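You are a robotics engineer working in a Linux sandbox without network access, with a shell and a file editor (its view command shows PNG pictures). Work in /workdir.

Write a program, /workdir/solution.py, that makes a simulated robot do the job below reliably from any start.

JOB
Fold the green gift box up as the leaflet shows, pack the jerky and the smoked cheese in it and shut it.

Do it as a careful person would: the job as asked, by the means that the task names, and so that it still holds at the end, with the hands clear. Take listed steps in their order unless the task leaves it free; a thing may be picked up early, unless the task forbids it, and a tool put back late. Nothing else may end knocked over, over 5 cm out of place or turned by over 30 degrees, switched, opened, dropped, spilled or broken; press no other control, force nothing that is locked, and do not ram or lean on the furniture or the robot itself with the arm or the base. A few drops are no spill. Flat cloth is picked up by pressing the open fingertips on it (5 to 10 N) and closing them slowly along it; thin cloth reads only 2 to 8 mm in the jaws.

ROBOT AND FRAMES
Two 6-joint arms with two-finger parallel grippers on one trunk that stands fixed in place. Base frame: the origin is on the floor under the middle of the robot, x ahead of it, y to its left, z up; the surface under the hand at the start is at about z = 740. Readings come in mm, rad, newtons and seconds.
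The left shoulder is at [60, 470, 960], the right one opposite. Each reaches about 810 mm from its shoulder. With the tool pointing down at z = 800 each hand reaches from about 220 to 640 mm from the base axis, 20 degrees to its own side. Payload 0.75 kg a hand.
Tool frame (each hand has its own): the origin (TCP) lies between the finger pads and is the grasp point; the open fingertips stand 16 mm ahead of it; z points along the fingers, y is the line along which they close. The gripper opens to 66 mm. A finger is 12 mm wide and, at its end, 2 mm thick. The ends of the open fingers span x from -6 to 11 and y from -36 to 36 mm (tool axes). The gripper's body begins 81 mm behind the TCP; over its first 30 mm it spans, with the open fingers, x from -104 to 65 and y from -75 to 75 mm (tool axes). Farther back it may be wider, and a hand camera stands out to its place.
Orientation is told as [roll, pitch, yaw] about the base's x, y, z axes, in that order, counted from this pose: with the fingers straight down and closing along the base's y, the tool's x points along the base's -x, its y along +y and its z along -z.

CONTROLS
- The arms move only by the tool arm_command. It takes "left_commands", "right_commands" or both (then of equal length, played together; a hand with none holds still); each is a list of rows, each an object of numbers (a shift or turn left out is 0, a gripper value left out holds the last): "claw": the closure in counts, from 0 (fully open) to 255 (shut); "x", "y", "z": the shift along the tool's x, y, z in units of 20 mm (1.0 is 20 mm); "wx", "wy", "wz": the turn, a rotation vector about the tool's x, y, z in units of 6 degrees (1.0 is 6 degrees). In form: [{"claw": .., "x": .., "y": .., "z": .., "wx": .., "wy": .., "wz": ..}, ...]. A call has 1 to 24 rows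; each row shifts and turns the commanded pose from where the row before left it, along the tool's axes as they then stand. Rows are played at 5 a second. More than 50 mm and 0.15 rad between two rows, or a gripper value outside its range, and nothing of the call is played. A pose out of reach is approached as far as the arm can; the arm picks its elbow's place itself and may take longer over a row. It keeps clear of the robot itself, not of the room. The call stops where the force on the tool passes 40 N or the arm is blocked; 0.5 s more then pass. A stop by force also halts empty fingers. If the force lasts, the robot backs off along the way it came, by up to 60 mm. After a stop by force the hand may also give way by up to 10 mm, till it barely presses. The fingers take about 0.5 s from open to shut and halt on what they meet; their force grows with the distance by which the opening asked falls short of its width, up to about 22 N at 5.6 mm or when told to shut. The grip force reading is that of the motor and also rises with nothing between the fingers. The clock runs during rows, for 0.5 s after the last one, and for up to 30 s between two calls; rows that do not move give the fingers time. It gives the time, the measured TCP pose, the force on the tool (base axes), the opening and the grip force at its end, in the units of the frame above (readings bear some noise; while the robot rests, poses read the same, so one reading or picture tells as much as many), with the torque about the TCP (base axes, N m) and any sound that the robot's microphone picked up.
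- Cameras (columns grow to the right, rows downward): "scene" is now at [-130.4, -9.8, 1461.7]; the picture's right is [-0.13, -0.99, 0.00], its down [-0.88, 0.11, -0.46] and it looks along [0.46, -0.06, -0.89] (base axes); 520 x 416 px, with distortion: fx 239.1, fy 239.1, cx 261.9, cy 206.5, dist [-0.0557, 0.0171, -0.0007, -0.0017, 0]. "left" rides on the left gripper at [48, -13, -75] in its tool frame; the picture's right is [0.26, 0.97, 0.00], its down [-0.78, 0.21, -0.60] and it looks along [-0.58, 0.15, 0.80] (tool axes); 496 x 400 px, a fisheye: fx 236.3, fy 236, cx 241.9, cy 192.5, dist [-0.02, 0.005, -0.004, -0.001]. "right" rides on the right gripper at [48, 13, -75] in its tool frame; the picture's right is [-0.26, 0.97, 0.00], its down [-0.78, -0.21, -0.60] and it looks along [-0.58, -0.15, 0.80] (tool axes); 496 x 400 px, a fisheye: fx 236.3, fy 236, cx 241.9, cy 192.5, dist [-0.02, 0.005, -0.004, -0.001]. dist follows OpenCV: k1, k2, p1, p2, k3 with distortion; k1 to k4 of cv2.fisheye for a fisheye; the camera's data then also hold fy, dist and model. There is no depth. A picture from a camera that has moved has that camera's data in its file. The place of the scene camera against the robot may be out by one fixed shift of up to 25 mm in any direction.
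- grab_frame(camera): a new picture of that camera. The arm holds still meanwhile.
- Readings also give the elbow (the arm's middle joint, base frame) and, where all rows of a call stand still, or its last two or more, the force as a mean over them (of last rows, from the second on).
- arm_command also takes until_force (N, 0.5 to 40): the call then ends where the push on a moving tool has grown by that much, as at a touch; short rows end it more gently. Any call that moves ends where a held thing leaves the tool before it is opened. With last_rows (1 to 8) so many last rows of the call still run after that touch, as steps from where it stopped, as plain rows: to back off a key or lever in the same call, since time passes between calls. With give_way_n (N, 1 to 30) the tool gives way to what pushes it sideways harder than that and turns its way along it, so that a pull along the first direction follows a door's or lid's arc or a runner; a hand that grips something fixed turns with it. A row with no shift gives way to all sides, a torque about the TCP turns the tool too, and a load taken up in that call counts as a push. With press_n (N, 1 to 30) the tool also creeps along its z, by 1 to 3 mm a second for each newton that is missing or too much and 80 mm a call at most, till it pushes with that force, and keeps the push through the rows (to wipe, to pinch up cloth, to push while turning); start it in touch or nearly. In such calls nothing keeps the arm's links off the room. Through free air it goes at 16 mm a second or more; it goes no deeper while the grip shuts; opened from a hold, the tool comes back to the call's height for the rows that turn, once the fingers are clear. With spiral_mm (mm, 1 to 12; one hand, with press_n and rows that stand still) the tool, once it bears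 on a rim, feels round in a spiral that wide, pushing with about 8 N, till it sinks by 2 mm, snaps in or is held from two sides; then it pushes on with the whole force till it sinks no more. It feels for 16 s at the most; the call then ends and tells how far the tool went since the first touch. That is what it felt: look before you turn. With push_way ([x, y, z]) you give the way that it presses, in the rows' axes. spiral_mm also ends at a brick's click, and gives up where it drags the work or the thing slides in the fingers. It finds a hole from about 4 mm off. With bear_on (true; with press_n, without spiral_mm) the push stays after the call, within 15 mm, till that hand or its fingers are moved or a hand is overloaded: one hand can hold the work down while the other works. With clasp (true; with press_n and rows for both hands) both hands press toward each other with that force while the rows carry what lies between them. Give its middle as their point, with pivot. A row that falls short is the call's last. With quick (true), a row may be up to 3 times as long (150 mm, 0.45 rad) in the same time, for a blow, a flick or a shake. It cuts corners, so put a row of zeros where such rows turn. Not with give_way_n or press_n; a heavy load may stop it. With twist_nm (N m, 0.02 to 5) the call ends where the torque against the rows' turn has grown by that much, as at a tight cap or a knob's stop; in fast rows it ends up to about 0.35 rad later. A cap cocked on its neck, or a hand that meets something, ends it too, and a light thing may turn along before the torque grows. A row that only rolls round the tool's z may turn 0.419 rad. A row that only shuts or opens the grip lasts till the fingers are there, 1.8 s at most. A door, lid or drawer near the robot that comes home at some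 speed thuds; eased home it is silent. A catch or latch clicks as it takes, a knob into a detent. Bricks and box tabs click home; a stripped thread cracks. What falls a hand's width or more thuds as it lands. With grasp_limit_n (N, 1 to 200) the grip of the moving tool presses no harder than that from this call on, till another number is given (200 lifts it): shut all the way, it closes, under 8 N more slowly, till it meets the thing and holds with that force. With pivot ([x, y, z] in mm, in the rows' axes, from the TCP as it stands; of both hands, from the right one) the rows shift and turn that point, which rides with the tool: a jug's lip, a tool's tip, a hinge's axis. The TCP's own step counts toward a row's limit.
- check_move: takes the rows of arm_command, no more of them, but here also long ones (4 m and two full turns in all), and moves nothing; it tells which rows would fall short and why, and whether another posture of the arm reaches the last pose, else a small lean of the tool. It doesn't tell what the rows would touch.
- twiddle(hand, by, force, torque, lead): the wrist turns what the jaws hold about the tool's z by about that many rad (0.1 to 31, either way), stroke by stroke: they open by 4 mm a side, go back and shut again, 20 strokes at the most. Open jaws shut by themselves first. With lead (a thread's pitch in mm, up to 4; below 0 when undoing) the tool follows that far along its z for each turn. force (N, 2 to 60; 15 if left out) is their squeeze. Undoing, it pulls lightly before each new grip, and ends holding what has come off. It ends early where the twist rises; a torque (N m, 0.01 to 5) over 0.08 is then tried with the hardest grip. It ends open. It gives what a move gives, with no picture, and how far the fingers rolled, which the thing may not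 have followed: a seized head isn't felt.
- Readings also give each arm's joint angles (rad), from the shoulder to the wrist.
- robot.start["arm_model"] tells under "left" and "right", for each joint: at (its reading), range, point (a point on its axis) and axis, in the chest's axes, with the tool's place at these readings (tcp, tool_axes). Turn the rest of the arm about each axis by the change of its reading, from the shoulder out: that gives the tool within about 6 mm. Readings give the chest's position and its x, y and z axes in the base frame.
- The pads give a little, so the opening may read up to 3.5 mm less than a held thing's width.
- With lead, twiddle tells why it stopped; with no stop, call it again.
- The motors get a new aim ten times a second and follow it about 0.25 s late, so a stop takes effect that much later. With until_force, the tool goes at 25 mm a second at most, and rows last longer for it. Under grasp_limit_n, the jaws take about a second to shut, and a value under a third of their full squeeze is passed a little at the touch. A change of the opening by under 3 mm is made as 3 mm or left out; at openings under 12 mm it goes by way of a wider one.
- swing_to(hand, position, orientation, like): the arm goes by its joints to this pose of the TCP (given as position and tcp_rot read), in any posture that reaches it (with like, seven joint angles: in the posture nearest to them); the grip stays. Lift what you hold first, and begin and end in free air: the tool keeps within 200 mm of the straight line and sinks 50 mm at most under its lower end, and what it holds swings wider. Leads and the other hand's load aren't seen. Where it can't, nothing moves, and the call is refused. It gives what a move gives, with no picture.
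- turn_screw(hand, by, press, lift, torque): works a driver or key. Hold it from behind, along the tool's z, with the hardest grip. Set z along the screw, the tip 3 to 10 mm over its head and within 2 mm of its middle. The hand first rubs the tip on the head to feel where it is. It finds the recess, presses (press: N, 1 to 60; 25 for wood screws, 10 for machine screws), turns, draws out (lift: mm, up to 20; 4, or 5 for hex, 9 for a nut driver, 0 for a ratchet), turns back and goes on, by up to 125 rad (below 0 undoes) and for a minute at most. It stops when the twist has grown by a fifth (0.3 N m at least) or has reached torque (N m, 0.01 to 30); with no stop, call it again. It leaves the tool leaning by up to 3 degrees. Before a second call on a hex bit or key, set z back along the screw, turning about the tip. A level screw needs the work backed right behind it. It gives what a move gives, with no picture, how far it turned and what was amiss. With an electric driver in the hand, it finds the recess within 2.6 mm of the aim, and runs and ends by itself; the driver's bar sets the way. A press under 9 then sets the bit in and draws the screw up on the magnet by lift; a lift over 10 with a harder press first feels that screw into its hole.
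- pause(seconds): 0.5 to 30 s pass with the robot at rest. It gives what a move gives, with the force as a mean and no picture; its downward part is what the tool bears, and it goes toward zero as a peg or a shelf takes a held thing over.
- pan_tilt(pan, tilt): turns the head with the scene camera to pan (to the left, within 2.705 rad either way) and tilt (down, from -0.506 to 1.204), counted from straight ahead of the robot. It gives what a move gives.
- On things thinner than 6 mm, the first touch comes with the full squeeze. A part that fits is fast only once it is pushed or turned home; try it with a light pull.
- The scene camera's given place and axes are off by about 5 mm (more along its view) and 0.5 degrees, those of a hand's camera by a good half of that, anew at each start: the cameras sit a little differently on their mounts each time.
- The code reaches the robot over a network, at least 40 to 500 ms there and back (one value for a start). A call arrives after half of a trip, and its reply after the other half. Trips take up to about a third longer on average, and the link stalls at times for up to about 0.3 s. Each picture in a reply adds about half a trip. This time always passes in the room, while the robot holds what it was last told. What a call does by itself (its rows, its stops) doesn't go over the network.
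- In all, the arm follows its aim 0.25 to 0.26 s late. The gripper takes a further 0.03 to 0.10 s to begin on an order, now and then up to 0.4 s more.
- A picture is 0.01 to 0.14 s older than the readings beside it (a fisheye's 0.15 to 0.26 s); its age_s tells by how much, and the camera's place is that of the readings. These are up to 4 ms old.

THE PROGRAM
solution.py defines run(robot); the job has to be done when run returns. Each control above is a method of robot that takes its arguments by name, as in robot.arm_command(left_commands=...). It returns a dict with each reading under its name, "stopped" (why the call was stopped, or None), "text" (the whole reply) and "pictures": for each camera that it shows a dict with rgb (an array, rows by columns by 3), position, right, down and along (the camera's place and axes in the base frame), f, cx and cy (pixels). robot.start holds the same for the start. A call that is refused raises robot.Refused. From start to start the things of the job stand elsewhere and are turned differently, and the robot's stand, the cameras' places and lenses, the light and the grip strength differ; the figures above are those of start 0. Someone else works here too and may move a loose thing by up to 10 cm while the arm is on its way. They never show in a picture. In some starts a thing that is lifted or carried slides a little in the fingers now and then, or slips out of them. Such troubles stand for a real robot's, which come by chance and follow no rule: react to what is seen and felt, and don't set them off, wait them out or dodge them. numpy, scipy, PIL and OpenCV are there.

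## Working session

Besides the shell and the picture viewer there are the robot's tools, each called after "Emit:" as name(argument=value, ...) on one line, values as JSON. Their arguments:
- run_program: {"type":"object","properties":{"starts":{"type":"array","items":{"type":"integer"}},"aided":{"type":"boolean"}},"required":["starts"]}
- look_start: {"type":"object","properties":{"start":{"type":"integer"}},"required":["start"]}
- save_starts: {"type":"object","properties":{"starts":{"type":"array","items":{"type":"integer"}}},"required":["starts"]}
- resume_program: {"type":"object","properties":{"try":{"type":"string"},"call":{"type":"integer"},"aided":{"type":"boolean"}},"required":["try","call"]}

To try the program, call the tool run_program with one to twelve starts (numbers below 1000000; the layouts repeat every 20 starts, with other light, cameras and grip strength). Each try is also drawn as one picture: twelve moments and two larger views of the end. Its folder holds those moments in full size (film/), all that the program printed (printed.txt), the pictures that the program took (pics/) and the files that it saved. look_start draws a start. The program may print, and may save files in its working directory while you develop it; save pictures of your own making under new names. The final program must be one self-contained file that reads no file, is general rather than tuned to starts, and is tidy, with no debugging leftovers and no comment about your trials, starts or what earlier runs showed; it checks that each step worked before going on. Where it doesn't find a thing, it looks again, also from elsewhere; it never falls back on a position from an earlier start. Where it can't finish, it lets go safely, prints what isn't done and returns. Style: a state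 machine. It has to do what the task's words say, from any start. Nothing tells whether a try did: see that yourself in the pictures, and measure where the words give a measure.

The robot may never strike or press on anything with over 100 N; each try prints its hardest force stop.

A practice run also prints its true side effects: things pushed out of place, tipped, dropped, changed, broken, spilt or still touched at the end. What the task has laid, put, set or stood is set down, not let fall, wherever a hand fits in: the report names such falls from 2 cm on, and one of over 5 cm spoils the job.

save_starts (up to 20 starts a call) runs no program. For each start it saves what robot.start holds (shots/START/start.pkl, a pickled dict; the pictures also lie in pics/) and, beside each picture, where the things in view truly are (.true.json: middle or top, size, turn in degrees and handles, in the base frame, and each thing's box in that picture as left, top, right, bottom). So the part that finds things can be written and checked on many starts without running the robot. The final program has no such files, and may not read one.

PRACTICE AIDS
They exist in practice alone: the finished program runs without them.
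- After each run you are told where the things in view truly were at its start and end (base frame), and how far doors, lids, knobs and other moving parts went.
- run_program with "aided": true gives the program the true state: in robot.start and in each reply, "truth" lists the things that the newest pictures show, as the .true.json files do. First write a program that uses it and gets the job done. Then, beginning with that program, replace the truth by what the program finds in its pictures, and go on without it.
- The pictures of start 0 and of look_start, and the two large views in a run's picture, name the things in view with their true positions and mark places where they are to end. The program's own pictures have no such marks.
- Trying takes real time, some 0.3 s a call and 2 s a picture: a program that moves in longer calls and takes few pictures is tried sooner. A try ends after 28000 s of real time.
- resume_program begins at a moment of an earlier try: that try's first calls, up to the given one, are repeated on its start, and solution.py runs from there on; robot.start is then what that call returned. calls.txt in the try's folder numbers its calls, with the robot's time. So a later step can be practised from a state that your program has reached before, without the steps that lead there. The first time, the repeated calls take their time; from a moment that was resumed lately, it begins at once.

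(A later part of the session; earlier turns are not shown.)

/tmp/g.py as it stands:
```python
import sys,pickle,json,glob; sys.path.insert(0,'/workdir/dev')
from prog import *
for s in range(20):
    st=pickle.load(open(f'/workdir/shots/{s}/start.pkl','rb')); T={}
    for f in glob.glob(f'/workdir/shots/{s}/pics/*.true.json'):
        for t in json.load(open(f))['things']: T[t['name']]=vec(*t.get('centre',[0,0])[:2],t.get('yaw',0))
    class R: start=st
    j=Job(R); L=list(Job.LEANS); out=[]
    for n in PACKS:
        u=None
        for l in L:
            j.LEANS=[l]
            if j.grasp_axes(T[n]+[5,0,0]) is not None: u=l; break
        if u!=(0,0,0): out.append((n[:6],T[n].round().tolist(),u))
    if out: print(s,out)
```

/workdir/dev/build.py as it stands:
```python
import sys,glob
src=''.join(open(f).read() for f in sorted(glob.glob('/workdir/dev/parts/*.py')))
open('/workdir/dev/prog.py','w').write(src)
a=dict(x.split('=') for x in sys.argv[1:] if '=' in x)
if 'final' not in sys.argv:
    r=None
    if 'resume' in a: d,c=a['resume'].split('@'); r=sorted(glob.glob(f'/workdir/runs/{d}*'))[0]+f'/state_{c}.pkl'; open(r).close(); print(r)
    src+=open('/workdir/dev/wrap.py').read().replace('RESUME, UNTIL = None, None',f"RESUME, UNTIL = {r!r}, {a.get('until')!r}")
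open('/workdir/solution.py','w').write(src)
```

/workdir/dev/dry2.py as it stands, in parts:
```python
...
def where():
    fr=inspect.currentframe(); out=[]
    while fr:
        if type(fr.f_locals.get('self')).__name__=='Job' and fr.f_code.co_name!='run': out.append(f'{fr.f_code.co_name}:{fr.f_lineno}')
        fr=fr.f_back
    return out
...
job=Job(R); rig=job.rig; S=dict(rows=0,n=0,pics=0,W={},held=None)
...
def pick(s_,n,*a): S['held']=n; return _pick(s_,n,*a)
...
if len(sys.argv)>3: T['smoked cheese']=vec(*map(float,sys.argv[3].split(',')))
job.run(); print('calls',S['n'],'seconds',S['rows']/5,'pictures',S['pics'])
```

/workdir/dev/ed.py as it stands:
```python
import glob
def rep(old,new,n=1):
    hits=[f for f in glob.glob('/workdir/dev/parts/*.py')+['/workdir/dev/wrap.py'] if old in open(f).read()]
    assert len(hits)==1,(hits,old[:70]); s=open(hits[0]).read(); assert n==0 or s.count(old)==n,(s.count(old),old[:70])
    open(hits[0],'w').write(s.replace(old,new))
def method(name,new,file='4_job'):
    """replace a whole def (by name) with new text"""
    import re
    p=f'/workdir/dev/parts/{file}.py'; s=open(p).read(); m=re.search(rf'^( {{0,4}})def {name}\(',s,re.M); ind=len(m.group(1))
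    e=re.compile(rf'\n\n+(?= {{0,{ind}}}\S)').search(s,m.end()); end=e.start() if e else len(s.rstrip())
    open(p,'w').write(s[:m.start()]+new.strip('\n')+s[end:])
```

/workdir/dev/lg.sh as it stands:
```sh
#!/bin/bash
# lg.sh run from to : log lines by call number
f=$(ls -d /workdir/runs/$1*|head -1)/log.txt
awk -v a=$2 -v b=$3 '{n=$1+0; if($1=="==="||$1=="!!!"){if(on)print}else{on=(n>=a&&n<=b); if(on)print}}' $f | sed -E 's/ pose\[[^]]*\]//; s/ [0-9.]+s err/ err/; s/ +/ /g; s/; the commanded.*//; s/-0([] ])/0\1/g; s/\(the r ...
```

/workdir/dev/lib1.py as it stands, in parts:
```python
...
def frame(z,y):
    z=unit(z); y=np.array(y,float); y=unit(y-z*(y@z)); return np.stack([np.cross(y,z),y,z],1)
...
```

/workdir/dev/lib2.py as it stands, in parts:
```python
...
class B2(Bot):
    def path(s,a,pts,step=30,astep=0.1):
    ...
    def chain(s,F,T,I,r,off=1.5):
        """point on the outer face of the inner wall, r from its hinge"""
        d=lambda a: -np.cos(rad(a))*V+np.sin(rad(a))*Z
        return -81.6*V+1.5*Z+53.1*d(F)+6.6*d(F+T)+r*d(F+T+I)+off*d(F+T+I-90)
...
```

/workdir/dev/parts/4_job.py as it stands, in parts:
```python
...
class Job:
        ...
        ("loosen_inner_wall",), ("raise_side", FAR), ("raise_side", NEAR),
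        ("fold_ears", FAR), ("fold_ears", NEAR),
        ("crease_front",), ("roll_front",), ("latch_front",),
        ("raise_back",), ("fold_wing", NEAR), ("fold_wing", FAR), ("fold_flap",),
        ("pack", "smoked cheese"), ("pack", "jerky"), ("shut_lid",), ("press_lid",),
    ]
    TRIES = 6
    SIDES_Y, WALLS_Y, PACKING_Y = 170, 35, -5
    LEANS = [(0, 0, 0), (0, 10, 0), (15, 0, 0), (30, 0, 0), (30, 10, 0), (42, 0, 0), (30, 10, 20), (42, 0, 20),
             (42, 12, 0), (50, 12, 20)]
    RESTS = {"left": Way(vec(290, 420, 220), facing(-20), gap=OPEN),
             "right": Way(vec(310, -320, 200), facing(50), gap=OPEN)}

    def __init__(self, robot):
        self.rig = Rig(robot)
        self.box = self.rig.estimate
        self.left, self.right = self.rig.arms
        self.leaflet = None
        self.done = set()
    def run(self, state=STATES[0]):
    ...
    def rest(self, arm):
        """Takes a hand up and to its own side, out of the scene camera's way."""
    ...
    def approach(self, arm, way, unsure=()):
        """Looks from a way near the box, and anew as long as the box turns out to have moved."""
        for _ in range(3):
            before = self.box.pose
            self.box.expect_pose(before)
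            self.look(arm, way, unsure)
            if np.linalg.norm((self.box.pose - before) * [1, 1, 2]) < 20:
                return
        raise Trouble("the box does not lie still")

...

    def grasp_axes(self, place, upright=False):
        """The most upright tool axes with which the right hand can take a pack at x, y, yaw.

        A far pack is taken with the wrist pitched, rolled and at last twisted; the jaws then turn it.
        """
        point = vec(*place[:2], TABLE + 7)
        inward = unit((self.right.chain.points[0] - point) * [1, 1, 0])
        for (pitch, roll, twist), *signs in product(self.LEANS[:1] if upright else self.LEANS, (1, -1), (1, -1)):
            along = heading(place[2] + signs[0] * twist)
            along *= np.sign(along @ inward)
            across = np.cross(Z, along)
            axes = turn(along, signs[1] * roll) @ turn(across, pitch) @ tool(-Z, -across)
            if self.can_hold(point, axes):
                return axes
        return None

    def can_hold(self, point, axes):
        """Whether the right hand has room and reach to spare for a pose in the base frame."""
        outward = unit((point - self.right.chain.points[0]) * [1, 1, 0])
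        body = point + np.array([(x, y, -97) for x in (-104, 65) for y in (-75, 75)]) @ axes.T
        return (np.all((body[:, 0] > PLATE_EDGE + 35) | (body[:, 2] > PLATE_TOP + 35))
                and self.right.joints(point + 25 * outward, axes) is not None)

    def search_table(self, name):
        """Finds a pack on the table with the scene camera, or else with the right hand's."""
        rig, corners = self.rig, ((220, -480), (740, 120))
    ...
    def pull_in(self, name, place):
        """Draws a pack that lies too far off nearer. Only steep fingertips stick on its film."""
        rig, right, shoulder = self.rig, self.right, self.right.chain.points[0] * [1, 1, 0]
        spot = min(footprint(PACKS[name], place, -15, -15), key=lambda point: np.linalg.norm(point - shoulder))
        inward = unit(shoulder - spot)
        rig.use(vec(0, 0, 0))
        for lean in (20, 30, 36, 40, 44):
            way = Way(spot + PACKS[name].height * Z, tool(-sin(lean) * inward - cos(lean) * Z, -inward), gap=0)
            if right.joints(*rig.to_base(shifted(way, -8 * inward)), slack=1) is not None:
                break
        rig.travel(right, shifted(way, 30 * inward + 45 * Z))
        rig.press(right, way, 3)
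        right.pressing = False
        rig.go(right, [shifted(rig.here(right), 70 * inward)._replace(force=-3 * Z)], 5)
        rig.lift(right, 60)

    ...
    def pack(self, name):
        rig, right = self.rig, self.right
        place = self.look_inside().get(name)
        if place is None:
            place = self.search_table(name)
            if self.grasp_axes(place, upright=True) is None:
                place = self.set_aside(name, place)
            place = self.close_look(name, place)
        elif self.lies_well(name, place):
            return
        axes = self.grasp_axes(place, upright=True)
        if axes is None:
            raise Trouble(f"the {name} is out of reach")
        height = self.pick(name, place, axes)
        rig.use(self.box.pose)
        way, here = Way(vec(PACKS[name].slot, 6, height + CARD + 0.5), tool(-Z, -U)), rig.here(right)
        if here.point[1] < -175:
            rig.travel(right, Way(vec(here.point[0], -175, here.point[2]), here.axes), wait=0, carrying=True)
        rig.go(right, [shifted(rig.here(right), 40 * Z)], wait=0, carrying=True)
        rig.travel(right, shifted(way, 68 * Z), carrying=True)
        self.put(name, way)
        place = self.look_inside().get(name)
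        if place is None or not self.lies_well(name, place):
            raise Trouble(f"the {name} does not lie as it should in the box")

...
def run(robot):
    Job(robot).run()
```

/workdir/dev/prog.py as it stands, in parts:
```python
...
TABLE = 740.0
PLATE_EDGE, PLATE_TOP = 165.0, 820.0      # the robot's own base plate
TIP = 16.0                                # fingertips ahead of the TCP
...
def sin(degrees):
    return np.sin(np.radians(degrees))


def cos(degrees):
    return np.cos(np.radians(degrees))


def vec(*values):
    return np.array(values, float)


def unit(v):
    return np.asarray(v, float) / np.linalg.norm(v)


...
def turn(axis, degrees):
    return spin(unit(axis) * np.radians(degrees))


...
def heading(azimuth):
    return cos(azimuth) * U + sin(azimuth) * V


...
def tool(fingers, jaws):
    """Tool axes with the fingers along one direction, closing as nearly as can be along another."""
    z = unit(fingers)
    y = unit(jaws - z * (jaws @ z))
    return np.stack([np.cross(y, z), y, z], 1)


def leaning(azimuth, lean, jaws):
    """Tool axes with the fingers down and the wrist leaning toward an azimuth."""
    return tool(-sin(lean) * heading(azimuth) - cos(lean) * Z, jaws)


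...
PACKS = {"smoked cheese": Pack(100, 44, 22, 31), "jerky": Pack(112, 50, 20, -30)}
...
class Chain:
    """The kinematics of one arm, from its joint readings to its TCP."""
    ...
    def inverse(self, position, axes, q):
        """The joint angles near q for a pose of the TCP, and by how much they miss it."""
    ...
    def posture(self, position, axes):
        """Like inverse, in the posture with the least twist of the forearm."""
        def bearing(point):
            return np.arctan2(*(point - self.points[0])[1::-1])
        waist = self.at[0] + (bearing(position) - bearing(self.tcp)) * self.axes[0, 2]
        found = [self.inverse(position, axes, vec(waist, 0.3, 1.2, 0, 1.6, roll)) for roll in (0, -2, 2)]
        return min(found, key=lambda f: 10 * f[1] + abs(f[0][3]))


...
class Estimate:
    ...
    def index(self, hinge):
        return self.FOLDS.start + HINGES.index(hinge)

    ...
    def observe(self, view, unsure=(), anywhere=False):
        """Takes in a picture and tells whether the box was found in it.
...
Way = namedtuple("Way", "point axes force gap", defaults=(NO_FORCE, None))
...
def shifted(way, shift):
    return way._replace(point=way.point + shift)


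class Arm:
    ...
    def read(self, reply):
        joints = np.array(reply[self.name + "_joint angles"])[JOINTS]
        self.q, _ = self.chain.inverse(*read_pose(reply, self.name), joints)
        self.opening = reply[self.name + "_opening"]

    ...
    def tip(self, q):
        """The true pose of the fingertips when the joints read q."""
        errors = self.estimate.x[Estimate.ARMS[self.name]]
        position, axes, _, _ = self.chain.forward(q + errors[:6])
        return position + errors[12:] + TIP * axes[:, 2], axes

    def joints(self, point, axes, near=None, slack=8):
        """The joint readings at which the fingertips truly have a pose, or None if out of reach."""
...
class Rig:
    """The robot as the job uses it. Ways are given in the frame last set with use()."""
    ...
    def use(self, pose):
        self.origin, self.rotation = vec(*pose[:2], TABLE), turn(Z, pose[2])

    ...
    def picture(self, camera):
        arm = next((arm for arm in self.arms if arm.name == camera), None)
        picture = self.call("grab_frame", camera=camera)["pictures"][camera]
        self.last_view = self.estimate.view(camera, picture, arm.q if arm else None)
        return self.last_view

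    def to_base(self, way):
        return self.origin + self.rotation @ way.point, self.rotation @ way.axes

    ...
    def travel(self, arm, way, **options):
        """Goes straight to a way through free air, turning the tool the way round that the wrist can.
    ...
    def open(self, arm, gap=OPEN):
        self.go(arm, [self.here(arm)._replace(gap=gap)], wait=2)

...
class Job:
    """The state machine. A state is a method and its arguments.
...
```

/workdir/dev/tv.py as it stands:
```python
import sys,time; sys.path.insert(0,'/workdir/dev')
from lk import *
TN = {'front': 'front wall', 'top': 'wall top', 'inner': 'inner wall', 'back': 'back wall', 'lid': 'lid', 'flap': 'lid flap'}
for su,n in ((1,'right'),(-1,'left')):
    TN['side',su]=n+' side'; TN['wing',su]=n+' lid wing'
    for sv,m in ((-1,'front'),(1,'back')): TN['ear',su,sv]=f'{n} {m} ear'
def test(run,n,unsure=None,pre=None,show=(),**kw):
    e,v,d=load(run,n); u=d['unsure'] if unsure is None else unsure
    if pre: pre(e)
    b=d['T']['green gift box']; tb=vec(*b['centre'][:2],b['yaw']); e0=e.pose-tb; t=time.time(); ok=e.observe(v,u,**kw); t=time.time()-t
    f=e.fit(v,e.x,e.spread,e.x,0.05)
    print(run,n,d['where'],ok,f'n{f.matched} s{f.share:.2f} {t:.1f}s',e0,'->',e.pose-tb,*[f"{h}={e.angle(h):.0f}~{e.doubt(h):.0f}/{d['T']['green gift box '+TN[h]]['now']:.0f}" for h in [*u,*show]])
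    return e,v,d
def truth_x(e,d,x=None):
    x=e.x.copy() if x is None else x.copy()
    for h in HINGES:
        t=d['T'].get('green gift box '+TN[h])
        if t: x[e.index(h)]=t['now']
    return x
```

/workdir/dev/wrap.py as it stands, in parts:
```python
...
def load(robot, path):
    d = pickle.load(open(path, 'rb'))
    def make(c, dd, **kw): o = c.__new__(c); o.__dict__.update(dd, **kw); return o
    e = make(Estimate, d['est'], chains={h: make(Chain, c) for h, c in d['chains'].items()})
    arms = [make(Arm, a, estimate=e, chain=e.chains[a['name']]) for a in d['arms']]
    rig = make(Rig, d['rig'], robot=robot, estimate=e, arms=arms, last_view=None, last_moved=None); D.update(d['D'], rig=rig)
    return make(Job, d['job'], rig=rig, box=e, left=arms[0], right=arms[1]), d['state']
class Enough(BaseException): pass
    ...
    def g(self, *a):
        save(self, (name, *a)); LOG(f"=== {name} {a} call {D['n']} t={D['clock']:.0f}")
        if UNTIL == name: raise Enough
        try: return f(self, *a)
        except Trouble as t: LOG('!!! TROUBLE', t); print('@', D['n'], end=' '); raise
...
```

```bash
cd /workdir; python3 - <<'EOF'
import sys; sys.path.insert(0,'dev')
from ed import *
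rep('''    LEANS = [(0, 0, 0), (0, 10, 0), (15, 0, 0), (30, 0, 0), (30, 10, 0), (42, 0, 0), (30, 10, 20), (42, 0, 20),
             (42, 12, 0), (50, 12, 20)]
''','''    LEANS = [(0, 0), (0, 10), (15, 0), (30, 0)]
''')
method('grasp_axes','''
    def grasp_axes(self, place, upright=False):
        """The most upright tool axes, by pitch and roll, with which the right hand can take a pack."""
        point, along = vec(*place[:2], TABLE + 7), heading(place[2])
        along *= np.sign(along @ (self.right.chain.points[0] - point))
        across = np.cross(Z, along)
        for (pitch, roll), sign in product(self.LEANS[:1] if upright else self.LEANS, (1, -1)):
            axes = turn(along, sign * roll) @ turn(across, pitch) @ tool(-Z, -across)
            if self.can_hold(point, axes):
                return axes
        return None
''')
rep('''        for _ in range(3):
            self.rest(self.right)
            view = rig.picture("scene")''','''        for _ in range(4):
            self.rest(self.right)
            view = rig.picture("scene")''')
EOF
python3 dev/build.py; python3 /tmp/g.py | grep None; (python3 dev/dry2.py 19 600 681,-14,4 | tail -12 > /tmp/a &  python3 dev/dry2.py 4 600 | tail -12 > /tmp/b; wait; cat /tmp/a /tmp/b); python3 dev/build.py resume=054_start39@463
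```

```text
4 [('smoked', [546.0, -33.0, -76.0], None), ('jerky', [394.0, -148.0, -162.0], (0, 0))]
19 [('smoked', [619.0, -72.0, 5.0], None), ('jerky', [462.0, -203.0, -70.0], (0, 0))]
   pulled [608. -67.   4.]
386 pull_in:1628 set_aside:1651 pack:1704 {'leaflet': 4}
387 pull_in:1628 set_aside:1651 pack:1704 {'leaflet': 4}
   pulled [ 536. -121.    4.]
397 pick:1601 set_aside:1668 pack:1704 {'leaflet': -3}
398 pick:1602 set_aside:1668 pack:1704 {'leaflet': -3}
399 pick:1604 set_aside:1668 pack:1704 {'leaflet': 0}
   put smoked cheese [ 536. -121.    4.] -> [ 360. -295.  184.]
   put smoked cheese [ 360. -295.  184.] -> [399.   1. 270.]
   put jerky [ 465. -250.  -70.] -> [338.   1. 270.]
The box is folded, packed and shut.
calls 480 seconds 789.2 pictures 70
   pulled [479. -93. -76.]
   put smoked cheese [479. -93. -76.] -> [ 510. -175.  239.]
   put jerky [ 394. -148. -162.] -> [ 435. -280.  243.]
304 latch_front:1379 {'hands': 10}
   put smoked cheese [ 510. -175.  239.] -> [399.   1. 270.]
   put jerky [ 435. -280.  243.] -> [338.   1. 270.]
The box is folded, packed and shut.
calls 469 seconds 767.7 pictures 67
/workdir/runs/054_start39/state_463.pkl
```

Emit:
resume_program(try="054_start39", call=463, aided=true)

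```text
start 39: the program ran to its end; ended at 1457 s after 201 calls; force stops 0; side effects: none; picture: runs/059_start39/film.png
truly, at the start (base frame, mm): green gift box middle [422.0, 92.0, 741.0], turned 7.0 degrees; jerky middle [462.0, -203.0, 750.0], turned -70.0 degrees; green gift box inside top [422.0, 94.0, 743.0], turned 7.0 degrees; smoked cheese middle [619.0, -72.0, 751.0], turned 5.0 degrees; green gift box inner wall middle [442.0, -74.0, 741.0], turned to -0.0 degrees (shut 90.0, open 0.0); green gift box wall top middle [439.0, -45.0, 741.0], turned to -0.0 degrees (shut 90.0, open 0.0); green gift box left front ear middle [323.0, -28.0, 741.0], turned to -0.0 degrees (shut 90.0, open 0.0); green gift box front wall middle [435.0, -15.0, 741.0], turned to -0.0 degrees (shut 90.0, open 0.0); green gift box left back ear middle [297.0, 185.0, 741.0], turned to 0.0 degrees (shut 90.0, open 0.0); green gift box left side middle [310.0, 78.0, 741.0], turned to -0.0 degrees (shut 90.0, open 0.0); green gift box back wall middle [409.0, 200.0, 741.0], turned to -0.0 degrees (shut 90.0, open 0.0); green gift box left lid wing middle [294.0, 293.0, 741.0], turned to 0.0 degrees (shut 90.0, open 0.0); green gift box lid middle [396.0, 302.0, 741.0], turned to 0.0 degrees (shut 90.0, open 0.0); green gift box right front ear middle [547.0, -1.0, 741.0], turned to -0.0 degrees (shut 90.0, open 0.0); breaker points middle [433.0, -463.0, 748.0], turned -90.0 degrees; green gift box right back ear middle [521.0, 212.0, 741.0], turned to 0.0 degrees (shut 90.0, open 0.0)
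truly, at the end (base frame, mm): green gift box middle [362.0, -5.0, 741.0], turned -1.0 degrees; smoked cheese middle [402.0, 15.0, 754.0], turned 102.0 degrees; breaker points middle [433.0, -463.0, 748.0], turned -90.0 degrees; green gift box wall top middle [361.0, -84.0, 795.0], turned to 87.8 degrees (shut 90.0, open 0.0); green gift box front wall middle [361.0, -87.0, 768.0], turned to 89.5 degrees (shut 90.0, open 0.0); green gift box lid flap middle [362.0, -75.0, 776.0], turned to 88.4 degrees (shut 90.0, open 0.0); green gift box inner wall middle [361.0, -80.0, 769.0], turned to 91.4 degrees (shut 90.0, open 0.0); condenser middle [508.0, -463.0, 748.0], turned -90.0 degrees; breaker plate middle [459.0, -560.0, 749.0], turned -90.0 degrees; green gift box lid middle [362.0, 2.0, 796.0], turned to 91.1 degrees (shut 90.0, open 0.0); green gift box left lid wing middle [280.0, -1.0, 776.0], turned to 88.0 degrees (shut 90.0, open 0.0); green gift box left side middle [276.0, -4.0, 768.0], turned to 89.4 degrees (shut 90.0, open 0.0); green gift box right lid wing middle [445.0, -3.0, 776.0], turned to 88.7 degrees (shut 90.0, open 0.0); green gift box right side middle [449.0, -6.0, 768.0], turned to 89.4 degrees (shut 90.0, open 0.0); green gift box left back ear middle [306.0, 74.0, 768.0], turned to 89.4 degrees (shut 90.0, open 0.0); green gift box back wall middle [363.0, 77.0, 768.0], turned to 87.5 degrees (shut 90.0, open 0.0)
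truly, parts that move: green gift box inner wall turns from 90 (shut) to 0 (open) degrees: -0 at the start, -0 to 96.2 on the way, 91.4 at the end; green gift box wall top turns from 90 (shut) to 0 (open) degrees: -0 at the start, -0 to 89.1 on the way, 87.8 at the end; green gift box left front ear turns from 90 (shut) to 0 (open) degrees: -0 at the start, -0 to -0 on the way, -0 at the end; green gift box front wall turns from 90 (shut) to 0 (open) degrees: -0 at the start, -0 to 90.5 on the way, 89.5 at the end; green gift box left back ear turns from 90 (shut) to 0 (open) degrees: 0 at the start, 0 to 90.4 on the way, 89.4 at the end; green gift box left side turns from 90 (shut) to 0 (open) degrees: -0 at the start, -0 to 89.4 on the way, 89.4 at the end; green gift box back wall turns from 90 (shut) to 0 (open) degrees: -0 at the start, -0 to 90.5 on the way, 87.5 at the end; green gift box left lid wing turns from 90 (shut) to 0 (open) degrees: 0 at the start, 0 to 88 on the way, 88 at the end
@ 482 pack: the right hand cannot reach [651. -23. 762.]
@ 508 pack: the right hand cannot reach [651. -23. 762.]
The box is folded, packed and shut.
```

```bash
cd /workdir; dev/lg.sh 059_start39 478 600 110 | grep "pull_in\|pick\|put\|TROU\|PACK scene" | sed -E 's/ box\[[^]]*\]//; s/smoked cheese//' | head -40; cat > /tmp/r.py <<'EOF'
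import sys,glob,pickle; sys.path.insert(0,'/workdir/dev')
from prog import *
lk=pickle.load(open(sorted(glob.glob('/workdir/runs/054_start39/look_*.pkl'))[0],'rb'))
c=Chain.__new__(Chain); c.__dict__.update(lk['chains']['right']); sh=c.points[0]; az=36
axes=leaning(az+180,44,heading(az)); q,_=c.posture(vec(*sh[:2],762)+700*heading(az)-TIP*axes[:,2],axes)
for r in range(725,775,4):
    p=vec(*sh[:2],762)+r*heading(az)-TIP*axes[:,2]; q,m=c.inverse(p,axes,q); print(r,round(m,1),q[2].round(2),end=' | ')
EOF
python3 /tmp/r.py
```

```text
481 pull_in:1627 r[627 -42 66] e[0 -1 -1] F[-12 -8 3] o30
482 pull_in:1628 r[652 -24 35] e[1 -1 -1] F[-3 -1 3] o0
!!! TROUBLE the right hand cannot reach [651. -23. 762.]
494 PACK scene  0.39 [694. -14. 3.] err[13. 0.] -1
507 pull_in:1627 r[628 -40 66] e[0 1 -1] F[-11 -6 1] o0
508 pull_in:1628 r[651 -24 35] e[-1 -1 -1] F[-18 -14 3] o0
!!! TROUBLE the right hand cannot reach [651. -23. 762.]
520 PACK scene  0.38 [694. -14. 3.] err[13. 0.] -1
533 pull_in:1627 r[627 -42 68] e[2 -1 1] F[-3 -2 2] o12
534 pull_in:1628 r[649 -26 34] e[0 -3 -2] F[-16 -14 3] o0
535 pull_in:1628 r[653 -23 28] e[2 -2 0] F[-10 -8 4] o0
536 pull_in:1628 r[651 -24 24] e[1 -2 -3] F[16 12 -1] o0
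537 pull_in:1630 r[594 -68 24] e[-1 -4 -3] F[12 8 -5] o0
538 pull_in:1631 r[594 -67 26] e[0 -3 -2] F[9 6 -6] o0
539 pull_in:1631 r[596 -68 85] e[1 -3 -3] F[0 0 -4] o0
542 PACK scene  0.49 [638. -56. 6.] err[16. 1.] -1
548 pull_in:1627 r[568 -88 66] e[0 -1 -1] F[2 0 3] o15
549 pull_in:1628 r[591 -70 34] e[-1 -1 -2] F[-13 -10 3] o1
550 pull_in:1628 r[592 -68 24] e[0 0 2] F[-12 -10 4] o1
551 pull_in:1628 r[593 -68 24] e[1 1 2] F[0 0 3] o0
552 pull_in:1630 r[536 -110 24] e[0 0 2] F[9 7 -2] o0
553 pull_in:1631 r[536 -111 24] e[0 0 2] F[8 6 -4] o1
554 pull_in:1631 r[537 -111 82] e[1 0 0] F[0 -2 -5] o1
557 PACK scene  0.53 [ 578. -100. 6.] err[12. 0.] -1
563 pick:1600 r[570 -103 66] e[0 -1 -1] F[13 10 -3] o66
564 pick:1601 r[570 -103 6] e[0 -1 -1] F[-9 -8 4] o66
565 pick:1602 r[570 -101 6] e[0 1 -1] F[-4 -5 4] o44
566 pick:1604 r[569 -103 35] e[-1 -1 -4] F[10 10 -7] o44
568 put:1612 r[432 -167 49] e[57 128 24] F[5 6 -6] o44 right hand out of reach, approached
569 put:1613 r[383 -288 19] e[8 7 11] F[2 2 3] o44
570 put:1614 r[385 -289 20] e[10 6 12] F[1 2 3] o53
571 put:1615 r[378 -294 101] e[3 1 8] F[-1 1 -6] o53
575 pick:1600 r[389 -290 74] e[2 1 7] F[-7 -3 2] o66
576 pick:1601 r[390 -290 14] e[3 1 7] F[1 0 3] o66
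577 pick:1602 r[391 -290 13] e[4 1 6] F[3 2 4] o44
578 pick:1604 r[389 -291 44] e[2 0 5] F[-2 -1 -6] o44
582 put:1612 r[31 6 33] e[0 0 4] F[-1 -3 3] o45 B=29
583 put:1613 r[31 6 14] e[0 0 4] F[-9 -10 5] o44
584 put:1614 r[31 5 12] e[0 -1 2] F[-5 -8 2] o53
585 put:1615 r[33 6 102] e[2 0 7] F[0 0 -5] o53
725 0.0 0.82 | 729 0.0 0.77 | 733 0.0 0.73 | 737 0.0 0.67 | 741 13.4 0.62 | 745 34.2 0.56 | 749 53.6 0.51 | 753 71.6 0.46 | 757 87.9 0.42 | 761 102.3 0.39 | 765 114.7 0.36 | 769 125.2 0.33 | 773 134.1 0.31 | 
```

```bash
cd /workdir; dev/lg.sh 059_start39 566 569 400; grep -E "^56[6-8]" runs/059_start39/log.txt | cut -c90-420; grep -c "out of reach" runs/05[34]_start*/log.txt | grep -v ":0"; grep -h "out of reach, app" runs/05[34]_start*/log.txt | cut -c1-100
```

```text
566 pick:1604 r[569 -103 35] e[-1 -1 -4] F[10 10 -7] o44 box[363 0 1 0 0]
567 set_aside:1669 r[433 -165 49] e[58 130 10] F[6 5 -7] o44 box[333 -4 1 -14 0] right hand out of reach, approached as far as the arm can: row 10 (row 10: the arm can't take that pose from this posture; short by 20.0 mm and 0.052 rad)
568 put:1612 r[432 -167 49] e[57 128 24] F[5 6 -6] o44 box[333 -4 1 -14 0] right hand out of reach, approached as far as the arm can: row 1 (row 1: the arm can't take that pose from this posture; short by 47.0 mm and 0.122 rad)
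569 put:1613 r[383 -288 19] e[8 7 11] F[2 2 3] o44 box[333 -4 1 -14 0]

nd out of reach, approached as far as the arm can: row 10 (row 10: the arm can't take that pose from this posture; short by 20.0 mm and 0.052 rad)
 of reach, approached as far as the arm can: row 1 (row 1: the arm can't take that pose from this posture; short by 47.0 mm and 0.122 rad)
runs/053_start25/log.txt:1
runs/054_start39/log.txt:3
362 roll_front:1334 r[60 -72 16] e[-4 -1 -4] F[-10 -12 4] o27 box[1 1 1 1 0] right hand out of reach
```

```bash
cd /workdir; dev/lg.sh 059_start39 558 582 120 | cut -c1-120; grep -E "^(56[5-9]|57[01]) " runs/059_start39/calls.txt | cut -c1-200 | head -3; head -3 runs/059_start39/calls.txt | cut -c1-200
```

```text
558 rest:956 r[309 -320 201] e[-1 0 1] F[5 6 1] o66 box[363 0 1 0 0]
560 close_look:1583 r[515 -145 74] e[0 -1 -1] F[-13 -11 1] o66 box[363 0 1 0 0]
562 PACK right smoked cheese 0.76 [ 570. -102. 6.] err[ 4. -2.] -1
563 pick:1600 r[570 -103 66] e[0 -1 -1] F[13 10 -3] o66 box[363 0 1 0 0]
564 pick:1601 r[570 -103 6] e[0 -1 -1] F[-9 -8 4] o66 box[363 0 1 0 0]
565 pick:1602 r[570 -101 6] e[0 1 -1] F[-4 -5 4] o44 box[363 0 1 0 0]
566 pick:1604 r[569 -103 35] e[-1 -1 -4] F[10 10 -7] o44 box[363 0 1 0 0]
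567 set_aside:1669 r[433 -165 49] e[58 130 10] F[6 5 -7] o44 box[333 -4 1 -14 0] right hand out of reach, approached as 
568 put:1612 r[432 -167 49] e[57 128 24] F[5 6 -6] o44 box[333 -4 1 -14 0] right hand out of reach, approached as far as
569 put:1613 r[383 -288 19] e[8 7 11] F[2 2 3] o44 box[333 -4 1 -14 0]
570 put:1614 r[385 -289 20] e[10 6 12] F[1 2 3] o53 box[333 -4 1 -14 0]
571 put:1615 r[378 -294 101] e[3 1 8] F[-1 1 -6] o53 box[333 -4 1 -14 0]
572 close_look:1583 r[317 -328 82] e[3 1 7] F[-6 -3 0] o66 box[333 -4 1 -14 0]
574 PACK right smoked cheese 0.78 [ 387. -291. 6.] err[7. 0.] 0
575 pick:1600 r[389 -290 74] e[2 1 7] F[-7 -3 2] o66 box[333 -4 1 -14 0]
576 pick:1601 r[390 -290 14] e[3 1 7] F[1 0 3] o66 box[333 -4 1 -14 0]
577 pick:1602 r[391 -290 13] e[4 1 6] F[3 2 4] o44 box[333 -4 1 -14 0]
578 pick:1604 r[389 -291 44] e[2 0 5] F[-2 -1 -6] o44 box[333 -4 1 -14 0]
579 pack:1715 r[17 -174 46] e[1 1 7] F[-6 -7 1] o44 box[-35 -5 1 -15 0]
580 pack:1716 r[17 -174 83] e[0 1 4] F[0 -1 -7] o44 box[-35 -5 1 -15 0]
581 pack:1717 r[32 5 85] e[1 -1 6] F[-13 -17 -2] o44 box[-35 -5 1 -15 0]
582 put:1612 r[31 6 33] e[0 0 4] F[-1 -3 3] o45 box[-12 -13 1 -13 0] B=29
565 1251.5 s arm_command
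566 1253.0 s arm_command
567 1256.5 s arm_command
1 1.1 s swing_to
2 3.5 s arm_command
3 4.6 s swing_to
```

```bash
cd /workdir; cat > /tmp/r.py <<'EOF'
import sys,glob,pickle; sys.path.insert(0,'/workdir/dev')
import prog; from prog import *
np.set_printoptions(precision=2,suppress=True,linewidth=200)
st=pickle.load(open('/workdir/shots/19/start.pkl','rb'))
class R: start=st
j=Job(R); rig=j.rig; r=j.right
d=pickle.load(open('/workdir/runs/054_start39/state_463.pkl','rb')); j.box.x=d['est']['x']; r.chain.__dict__.update(d['chains']['right'])
axes=j.grasp_axes(vec(570,-102,6)); print(axes)
r.aim=r.joints(vec(570,-102,779),axes); print(r.aim)
def play(plans,**k):
    for q,_,_ in plans[r]: p,a=r.tip(q); print(q,p.round(),a[:,2])
rig.play=play
rig.travel(r,Way(vec(375,-295,39),axes))
EOF
python3 /tmp/r.py
```

```text
[[-0.86 -0.1   0.5 ]
 [-0.09  0.99  0.05]
 [-0.5   0.   -0.87]]
[ 0.72  0.88  1.16 -0.43  0.7   0.89]
[ 0.74  0.77  1.41 -0.64  0.62  1.14] [ 542. -130.  779.] [ 0.54  0.   -0.84]
[ 0.76  0.68  1.63 -0.85  0.56  1.38] [ 514. -157.  779.] [ 0.57 -0.02 -0.82]
[ 0.77  0.59  1.83 -1.05  0.51  1.61] [ 486. -185.  779.] [ 0.59 -0.03 -0.8 ]
[ 0.76  0.5   2.01 -1.23  0.46  1.81] [ 459. -212.  779.] [ 0.6  -0.02 -0.8 ]
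[ 0.75  0.42  2.17 -1.39  0.41  1.97] [ 431. -240.  779.] [ 0.59  0.   -0.81]
[ 0.71  0.34  2.32 -1.52  0.34  2.07] [ 403. -267.  779.] [ 0.55  0.03 -0.83]
[ 0.66  0.25  2.44 -1.57  0.26  2.08] [ 375. -295.  779.] [ 0.5   0.05 -0.87]
```

```bash
cd /workdir; python3 dev/build.py; python3 - <<'EOF'
p='/workdir/dev/dry2.py'; s=open(p).read()
s=s.replace("job.run();","""_travel=Rig.travel
def travel(s_,a,way,**k):
    q0=a.aim.copy(); g=a.joints(*s_.to_base(way)); _travel(s_,a,way,**k)
    if g is not None and (abs(g[3])>1.15 or abs(g[3]-q0[3])>1.6 or abs(g[5])>2.85 or np.abs(g-a.aim).max()>0.1): print('  posture',' '.join(where()[:2]),a.name,*np.degrees(np.r_[q0[3:],g[3:]]).round().astype(int),'' if np.abs(g-a.aim).max()<0.1 else 'OTHER')
Rig.travel=travel
job.run();""")
open(p,'w').write(s)
EOF
for a in "3 504" "8 640" "13 520" "14 520" "15 560" "19 600"; do (python3 dev/dry2.py $a | grep "posture" > "/tmp/d_${a// /_}") & done; wait; for f in /tmp/d_*_[56]??; do echo $f; cat $f; done
```

```text
/tmp/d_13_520
  posture look:963 calibrate:1029 right 9 53 115 86 30 -31 
  posture look:963 calibrate:1029 left 0 71 137 71 54 -50 
  posture look:963 lay_out:1127 right 0 69 -19 70 28 -13 
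  posture raise_side:1219 right 27 19 35 76 17 -24 
  posture get_under_inner_wall:1291 crease_front:1309 right 58 36 -16 90 42 -51 
  posture shut_lid:1757 left 0 75 5 66 69 -58 
/tmp/d_14_520
  posture look:963 calibrate:1029 right 11 48 111 86 34 -37 
  posture look:963 calibrate:1029 left 0 72 137 72 53 -49 
  posture look:963 lay_out:1127 right 0 69 -19 70 28 -13 
  posture raise_side:1219 right 27 19 34 76 17 -24 
  posture get_under_inner_wall:1291 crease_front:1309 right 58 36 -16 90 42 -51 
  posture shut_lid:1757 left 0 75 5 66 69 -58 
/tmp/d_15_560
  posture look:963 calibrate:1029 right 8 57 118 85 28 -26 
  posture raise_side:1219 right 28 24 31 67 20 -18 
  posture get_under_inner_wall:1291 crease_front:1309 right 58 36 -16 90 42 -51 
  posture shut_lid:1757 left 0 75 2 66 69 -56 
/tmp/d_19_600
  posture look:963 calibrate:1029 right 8 57 118 85 28 -26 
  posture get_under_inner_wall:1291 crease_front:1309 right 58 36 -16 90 42 -51 
  posture shut_lid:1757 left 0 75 2 66 69 -56 
/tmp/d_3_504
  posture look:963 calibrate:1029 right 10 50 113 86 32 -34 
  posture look:963 calibrate:1029 left 0 72 137 72 53 -49 
  posture look:963 lay_out:1127 right 0 69 -19 73 26 -15 
  posture raise_side:1219 right 26 18 37 80 15 -27 
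  posture get_under_inner_wall:1291 crease_front:1309 right 58 35 -16 92 42 -52 
  posture shut_lid:1757 left 0 75 7 67 68 -60 
/tmp/d_8_640
  posture look:963 calibrate:1029 right 11 47 110 85 35 -38 
  posture look:963 calibrate:1029 left 0 72 137 72 53 -49 
  posture get_under_inner_wall:1291 crease_front:1309 right 58 36 -16 90 42 -51 
  posture shut_lid:1757 left 0 75 2 66 69 -56 
```

```bash
cd /workdir; python3 - <<'EOF'
import sys; sys.path.insert(0,'dev')
from ed import *
rep('''        """Like inverse, in the posture with the least twist of the forearm."""''','''        """Like inverse, in the posture with the wrist bent down and the least twist of the forearm."""''')
rep('''key=lambda f: 10 * f[1] + abs(f[0][3]))''','''key=lambda f: 10 * f[1] + abs(f[0][3]) + 3 * (f[0][4] < 0))''')
method('can_hold','''
    def can_hold(self, point, axes):
        """Whether the right hand has room, reach and bend of the wrist to spare for a pose in the base frame."""
        outward = unit((point - self.right.chain.points[0]) * [1, 1, 0])
        body = point + np.array([(x, y, -97) for x in (-104, 65) for y in (-75, 75)]) @ axes.T
        joints = self.right.joints(point + 25 * outward, axes)
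        return (np.all((body[:, 0] > PLATE_EDGE + 35) | (body[:, 2] > PLATE_TOP + 35))
                and joints is not None and abs(joints[3]) < 0.9 and joints[4] > 0.5)
''')
rep('''        height = self.pick(name, place, axes)
        rig.use(self.box.pose)
''','''        height = self.pick(name, place, axes)
        self.box.observe(rig.picture("scene"))
        rig.use(self.box.pose)
''')
rep('''            way = Way(spot + PACKS[name].height * Z, tool(-sin(lean) * inward - cos(lean) * Z, -inward), gap=0)
            if right.joints(*rig.to_base(shifted(way, -8 * inward)), slack=1) is not None:
                break
''','''            way = Way(spot + PACKS[name].height * Z, tool(-sin(lean) * inward - cos(lean) * Z, -inward), gap=0)
            if right.joints(*rig.to_base(shifted(way, -8 * inward))) is not None:
                break
        else:
            way = shifted(way, 5 * inward)
''')
EOF
sed -i 's/or np.abs(g-a.aim).max()>0.1): print/or np.abs(g-a.aim).max()>0.1) and (g[4]<0.2 or np.abs(g-a.aim).max()>0.1 or "pack" in " ".join(where()) or "set_aside" in " ".join(where())) or g is not None and g[4]<0: print/' dev/dry2.py
python3 dev/build.py; python3 /tmp/g.py | grep None; for a in "3 504" "2 640" "13 520" "14 520" "4 600" "19 600"; do (python3 dev/dry2.py $a | grep -v "plate': 2\|hands': 1" > "/tmp/d_${a// /_}") & done; wait; for a in 3_504 2_640 13_520 14_520 4_600 19_600; do echo $a; cat /tmp/d_$a; done
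cat > /tmp/t.py <<'EOF'
import sys,re; sys.path.insert(0,'/workdir/dev')
from tv import *
for r in (22,23,24,26,28,33,37):
    L=open(f'/workdir/runs/054_start{r}/log.txt').read(); L=L[L.index('=== pack'):]
    for n in re.findall(r'(\d+) PACK scene',L)[:2]: test(f'054_start{r}',n,[])
def pre(e): e.x[e.POSE]+=[30,-40,14]
test('054_start37',n,[],pre)
EOF
python3 /tmp/t.py | sed -E 's/search_table:[0-9]+//'
```

```text
4 [('smoked', [546.0, -33.0, -76.0], None), ('jerky', [394.0, -148.0, -162.0], (0, 0))]
19 [('smoked', [619.0, -72.0, 5.0], None), ('jerky', [462.0, -203.0, -70.0], (0, 0))]
3_504
   put smoked cheese [ 438. -240.  173.] -> [ 465. -235.  173.]
   put jerky [ 313. -262.  -88.] -> [ 345. -325.  -88.]
254 fold_ears:1254 {'leaflet': 5}
255 fold_ears:1254 {'leaflet': 0}
256 fold_ears:1254 {'leaflet': 0}
275 fold_ears:1259 {'leaflet': 0}
   put smoked cheese [ 465. -235.  173.] -> [363.   1. 270.]
   put jerky [ 345. -325.  -88.] -> [302.   1. 270.]
The box is folded, packed and shut.
calls 492 seconds 802.2 pictures 71
2_640
   put jerky [ 320. -180.   87.] -> [ 360. -310.  222.]
   put smoked cheese [ 598. -156.  160.] -> [ 510. -235.  160.]
   put smoked cheese [ 510. -235.  160.] -> [399.   1. 270.]
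   put jerky [ 360. -310.  222.] -> [338.   1. 270.]
The box is folded, packed and shut.
calls 456 seconds 750.0 pictures 66
13_520
   put jerky [ 266. -216.  -43.] -> [ 315. -295.    2.]
   put smoked cheese [ 485. -276.   18.] -> [379.   1. 270.]
   put jerky [ 315. -295.    2.] -> [318.   1. 270.]
The box is folded, packed and shut.
calls 474 seconds 774.8 pictures 69
14_520
   put smoked cheese [ 262. -292.   80.] -> [ 300. -325.  260.]
   put smoked cheese [ 300. -325.  260.] -> [379.   1. 270.]
   put jerky [ 436. -297.  106.] -> [318.   1. 270.]
The box is folded, packed and shut.
calls 473 seconds 770.1 pictures 69
4_600
   pulled [479. -93. -76.]
   put smoked cheese [479. -93. -76.] -> [ 510. -175.  239.]
   put jerky [ 394. -148. -162.] -> [ 435. -280.  243.]
   put smoked cheese [ 510. -175.  239.] -> [399.   1. 270.]
   put jerky [ 435. -280.  243.] -> [338.   1. 270.]
The box is folded, packed and shut.
calls 469 seconds 767.7 pictures 69
19_600
   put jerky [ 462. -203.  -70.] -> [ 465. -250.  -70.]
   pulled [ 546. -124.    5.]
   put smoked cheese [ 546. -124.    5.] -> [ 510. -370.  185.]
   put smoked cheese [ 510. -370.  185.] -> [399.   1. 270.]
   put jerky [ 465. -250.  -70.] -> [338.   1. 270.]
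The box is folded, packed and shut.
calls 468 seconds 769.2 pictures 69
054_start22 463  True n466 s0.90 0.6s [4.9 5.3 0.3] -> [3.8 3.9 0.2]
054_start22 499  True n466 s0.91 0.6s [4.7 5.1 0.2] -> [3.5 3.6 0.2]
054_start23 494  True n306 s0.84 0.5s [6.7 5.2 0.5] -> [5.2 4.3 0.4]
054_start23 516  True n291 s0.85 0.4s [6.1 5.3 0.4] -> [4.9 4.3 0.3]
054_start24 475  True n386 s0.97 0.4s [0.9 1.3 0.4] -> [0.3 0.8 0.3]
054_start24 497  True n378 s0.95 0.4s [0.8 2.  0.3] -> [0.2 1.4 0.4]
054_start26 459  True n462 s0.92 0.2s [4.6 0.7 0.5] -> [ 4.1 -5.7 -1.7]
054_start26 495  True n349 s0.92 0.4s [3.7 0.1 0.2] -> [ 5.7  0.9 -0.3]
054_start28 469  True n395 s0.83 0.4s [7.8 3.5 0.7] -> [7.1 2.7 0.6]
054_start28 505  True n387 s0.82 0.4s [6.6 3.4 0.6] -> [5.8 2.5 0.6]
054_start33 488  True n358 s0.92 0.4s [ 8.1 -3.2  0.5] -> [ 7.5 -3.9  0.7]
054_start33 510  True n365 s0.92 0.4s [ 8.2 -3.2  0.5] -> [ 7.8 -3.8  0.7]
054_start37 511  True n304 s0.88 0.4s [9.9 2.5 0.4] -> [10.5  2.2  0.4]
054_start37 533  True n313 s0.89 0.4s [9.8 2.5 0.3] -> [10.3  2.1  0.4]
054_start37 533  True n309 s0.88 0.2s [ 39.8 -37.5  14.3] -> [14.  -1.5  0.7]
```

```bash
cd /workdir; python3 dev/build.py resume=054_start28@563
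```

```text
/workdir/runs/054_start28/state_563.pkl
```

Emit:
resume_program(try="054_start28", call=563, aided=true)

```text
start 28: the program ran to its end; ended at 1632 s after 271 calls; force stops 4, the hardest at 40 N; side effects: none; picture: runs/060_start28/film.png
truly, at the start (base frame, mm): green gift box middle [442.0, -16.0, 741.0], turned 12.0 degrees; jerky middle [332.0, -260.0, 750.0], turned 179.0 degrees; green gift box inside top [442.0, -14.0, 743.0], turned 12.0 degrees; smoked cheese middle [609.0, -287.0, 751.0], turned -98.0 degrees; green gift box left back ear middle [309.0, 65.0, 741.0], turned to 0.0 degrees (shut 90.0, open 0.0); green gift box back wall middle [419.0, 90.0, 741.0], turned to -0.0 degrees (shut 90.0, open 0.0); green gift box left side middle [332.0, -40.0, 741.0], turned to -0.0 degrees (shut 90.0, open 0.0); green gift box left lid wing middle [296.0, 172.0, 741.0], turned to 0.0 degrees (shut 90.0, open 0.0); green gift box lid middle [397.0, 191.0, 741.0], turned to 0.0 degrees (shut 90.0, open 0.0); green gift box right back ear middle [530.0, 113.0, 741.0], turned to 0.0 degrees (shut 90.0, open 0.0); green gift box right lid wing middle [496.0, 216.0, 741.0], turned to 0.0 degrees (shut 90.0, open 0.0); green gift box left front ear middle [355.0, -145.0, 741.0], turned to -0.0 degrees (shut 90.0, open 0.0); green gift box right side middle [553.0, 8.0, 741.0], turned to -0.0 degrees (shut 90.0, open 0.0); green gift box lid flap middle [376.0, 287.0, 741.0], turned to 0.0 degrees (shut 90.0, open 0.0); green gift box front wall middle [465.0, -122.0, 741.0], turned to -0.0 degrees (shut 90.0, open 0.0); green gift box inner wall middle [478.0, -179.0, 741.0], turned to -0.0 degrees (shut 90.0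, open 0.0)
truly, at the end (base frame, mm): green gift box middle [383.0, -23.0, 741.0], turned -7.0 degrees; jerky middle [351.0, -19.0, 753.0], turned -99.0 degrees; green gift box inside top [384.0, -21.0, 743.0], turned -7.0 degrees; smoked cheese middle [413.0, -21.0, 754.0], turned -99.0 degrees; green gift box lid flap middle [410.0, 185.0, 900.0], turned to 61.3 degrees (shut 90.0, open 0.0); green gift box wall top middle [373.0, -101.0, 795.0], turned to 74.5 degrees (shut 90.0, open 0.0); green gift box front wall middle [373.0, -104.0, 768.0], turned to 89.7 degrees (shut 90.0, open 0.0); green gift box inner wall middle [374.0, -97.0, 770.0], turned to 104.4 degrees (shut 90.0, open 0.0); green gift box left lid wing middle [319.0, 148.0, 832.0], turned to 80.3 degrees (shut 90.0, open 0.0); breaker points middle [433.0, -513.0, 748.0], turned -90.0 degrees; green gift box lid middle [406.0, 152.0, 818.0], turned to 41.6 degrees (shut 90.0, open 0.0); condenser middle [508.0, -513.0, 748.0], turned -90.0 degrees; green gift box left side middle [297.0, -12.0, 768.0], turned to 88.5 degrees (shut 90.0, open 0.0); green gift box right lid wing middle [486.0, 127.0, 832.0], turned to 88.5 degrees (shut 90.0, open 0.0); green gift box right side middle [470.0, -34.0, 768.0], turned to 89.3 degrees (shut 90.0, open 0.0); breaker plate middle [459.0, -610.0, 749.0], turned -90.0 degrees
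truly, parts that move: green gift box left back ear turns from 90 (shut) to 0 (open) degrees: 0 at the start, -55.1 to 160.2 on the way, 88.5 at the end; green gift box back wall turns from 90 (shut) to 0 (open) degrees: -0 at the start, -1.8 to 90.5 on the way, 14 at the end; green gift box left side turns from 90 (shut) to 0 (open) degrees: -0 at the start, -0 to 153.9 on the way, 88.5 at the end; green gift box left lid wing turns from 90 (shut) to 0 (open) degrees: 0 at the start, 0 to 143.4 on the way, 80.3 at the end; green gift box lid turns from 90 (shut) to 0 (open) degrees: 0 at the start, -30.8 to 92.2 on the way, 41.6 at the end; green gift box right back ear turns from 90 (shut) to 0 (open) degrees: 0 at the start, -72.2 to 157.9 on the way, 90 at the end; green gift box right lid wing turns from 90 (shut) to 0 (open) degrees: 0 at the start, -0.4 to 152.8 on the way, 88.5 at the end; green gift box left front ear turns from 90 (shut) to 0 (open) degrees: -0 at the start, -55.2 to 140.3 on the way, 89.6 at the end
@ 646 fold_flap: the flap has not stayed up
@ 674 fold_flap: the flap has not stayed up
@ 726 shut_lid: the move was stopped: stopped in row 3 (left hand): the force on the tool passed its limit at 40 N (the readings are from after the stop); the commanded pose is now the measured one
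@ 757 shut_lid: the move was stopped: stopped in row 3 (left hand): the force on the tool passed its limit at 40 N (the readings are from after the stop); the commanded pose is now the measured one
@ 788 shut_lid: the move was stopped: stopped in row 4 (left hand): the force on the tool passed its limit at 40 N (the readings are from after the stop); the commanded pose is now the measured one
@ 819 shut_lid: the move was stopped: stopped in row 4 (left hand): the force on the tool passed its limit at 40 N (the readings are from after the stop); the commanded pose is now the measured one
Not done: shut_lid, press_lid
```

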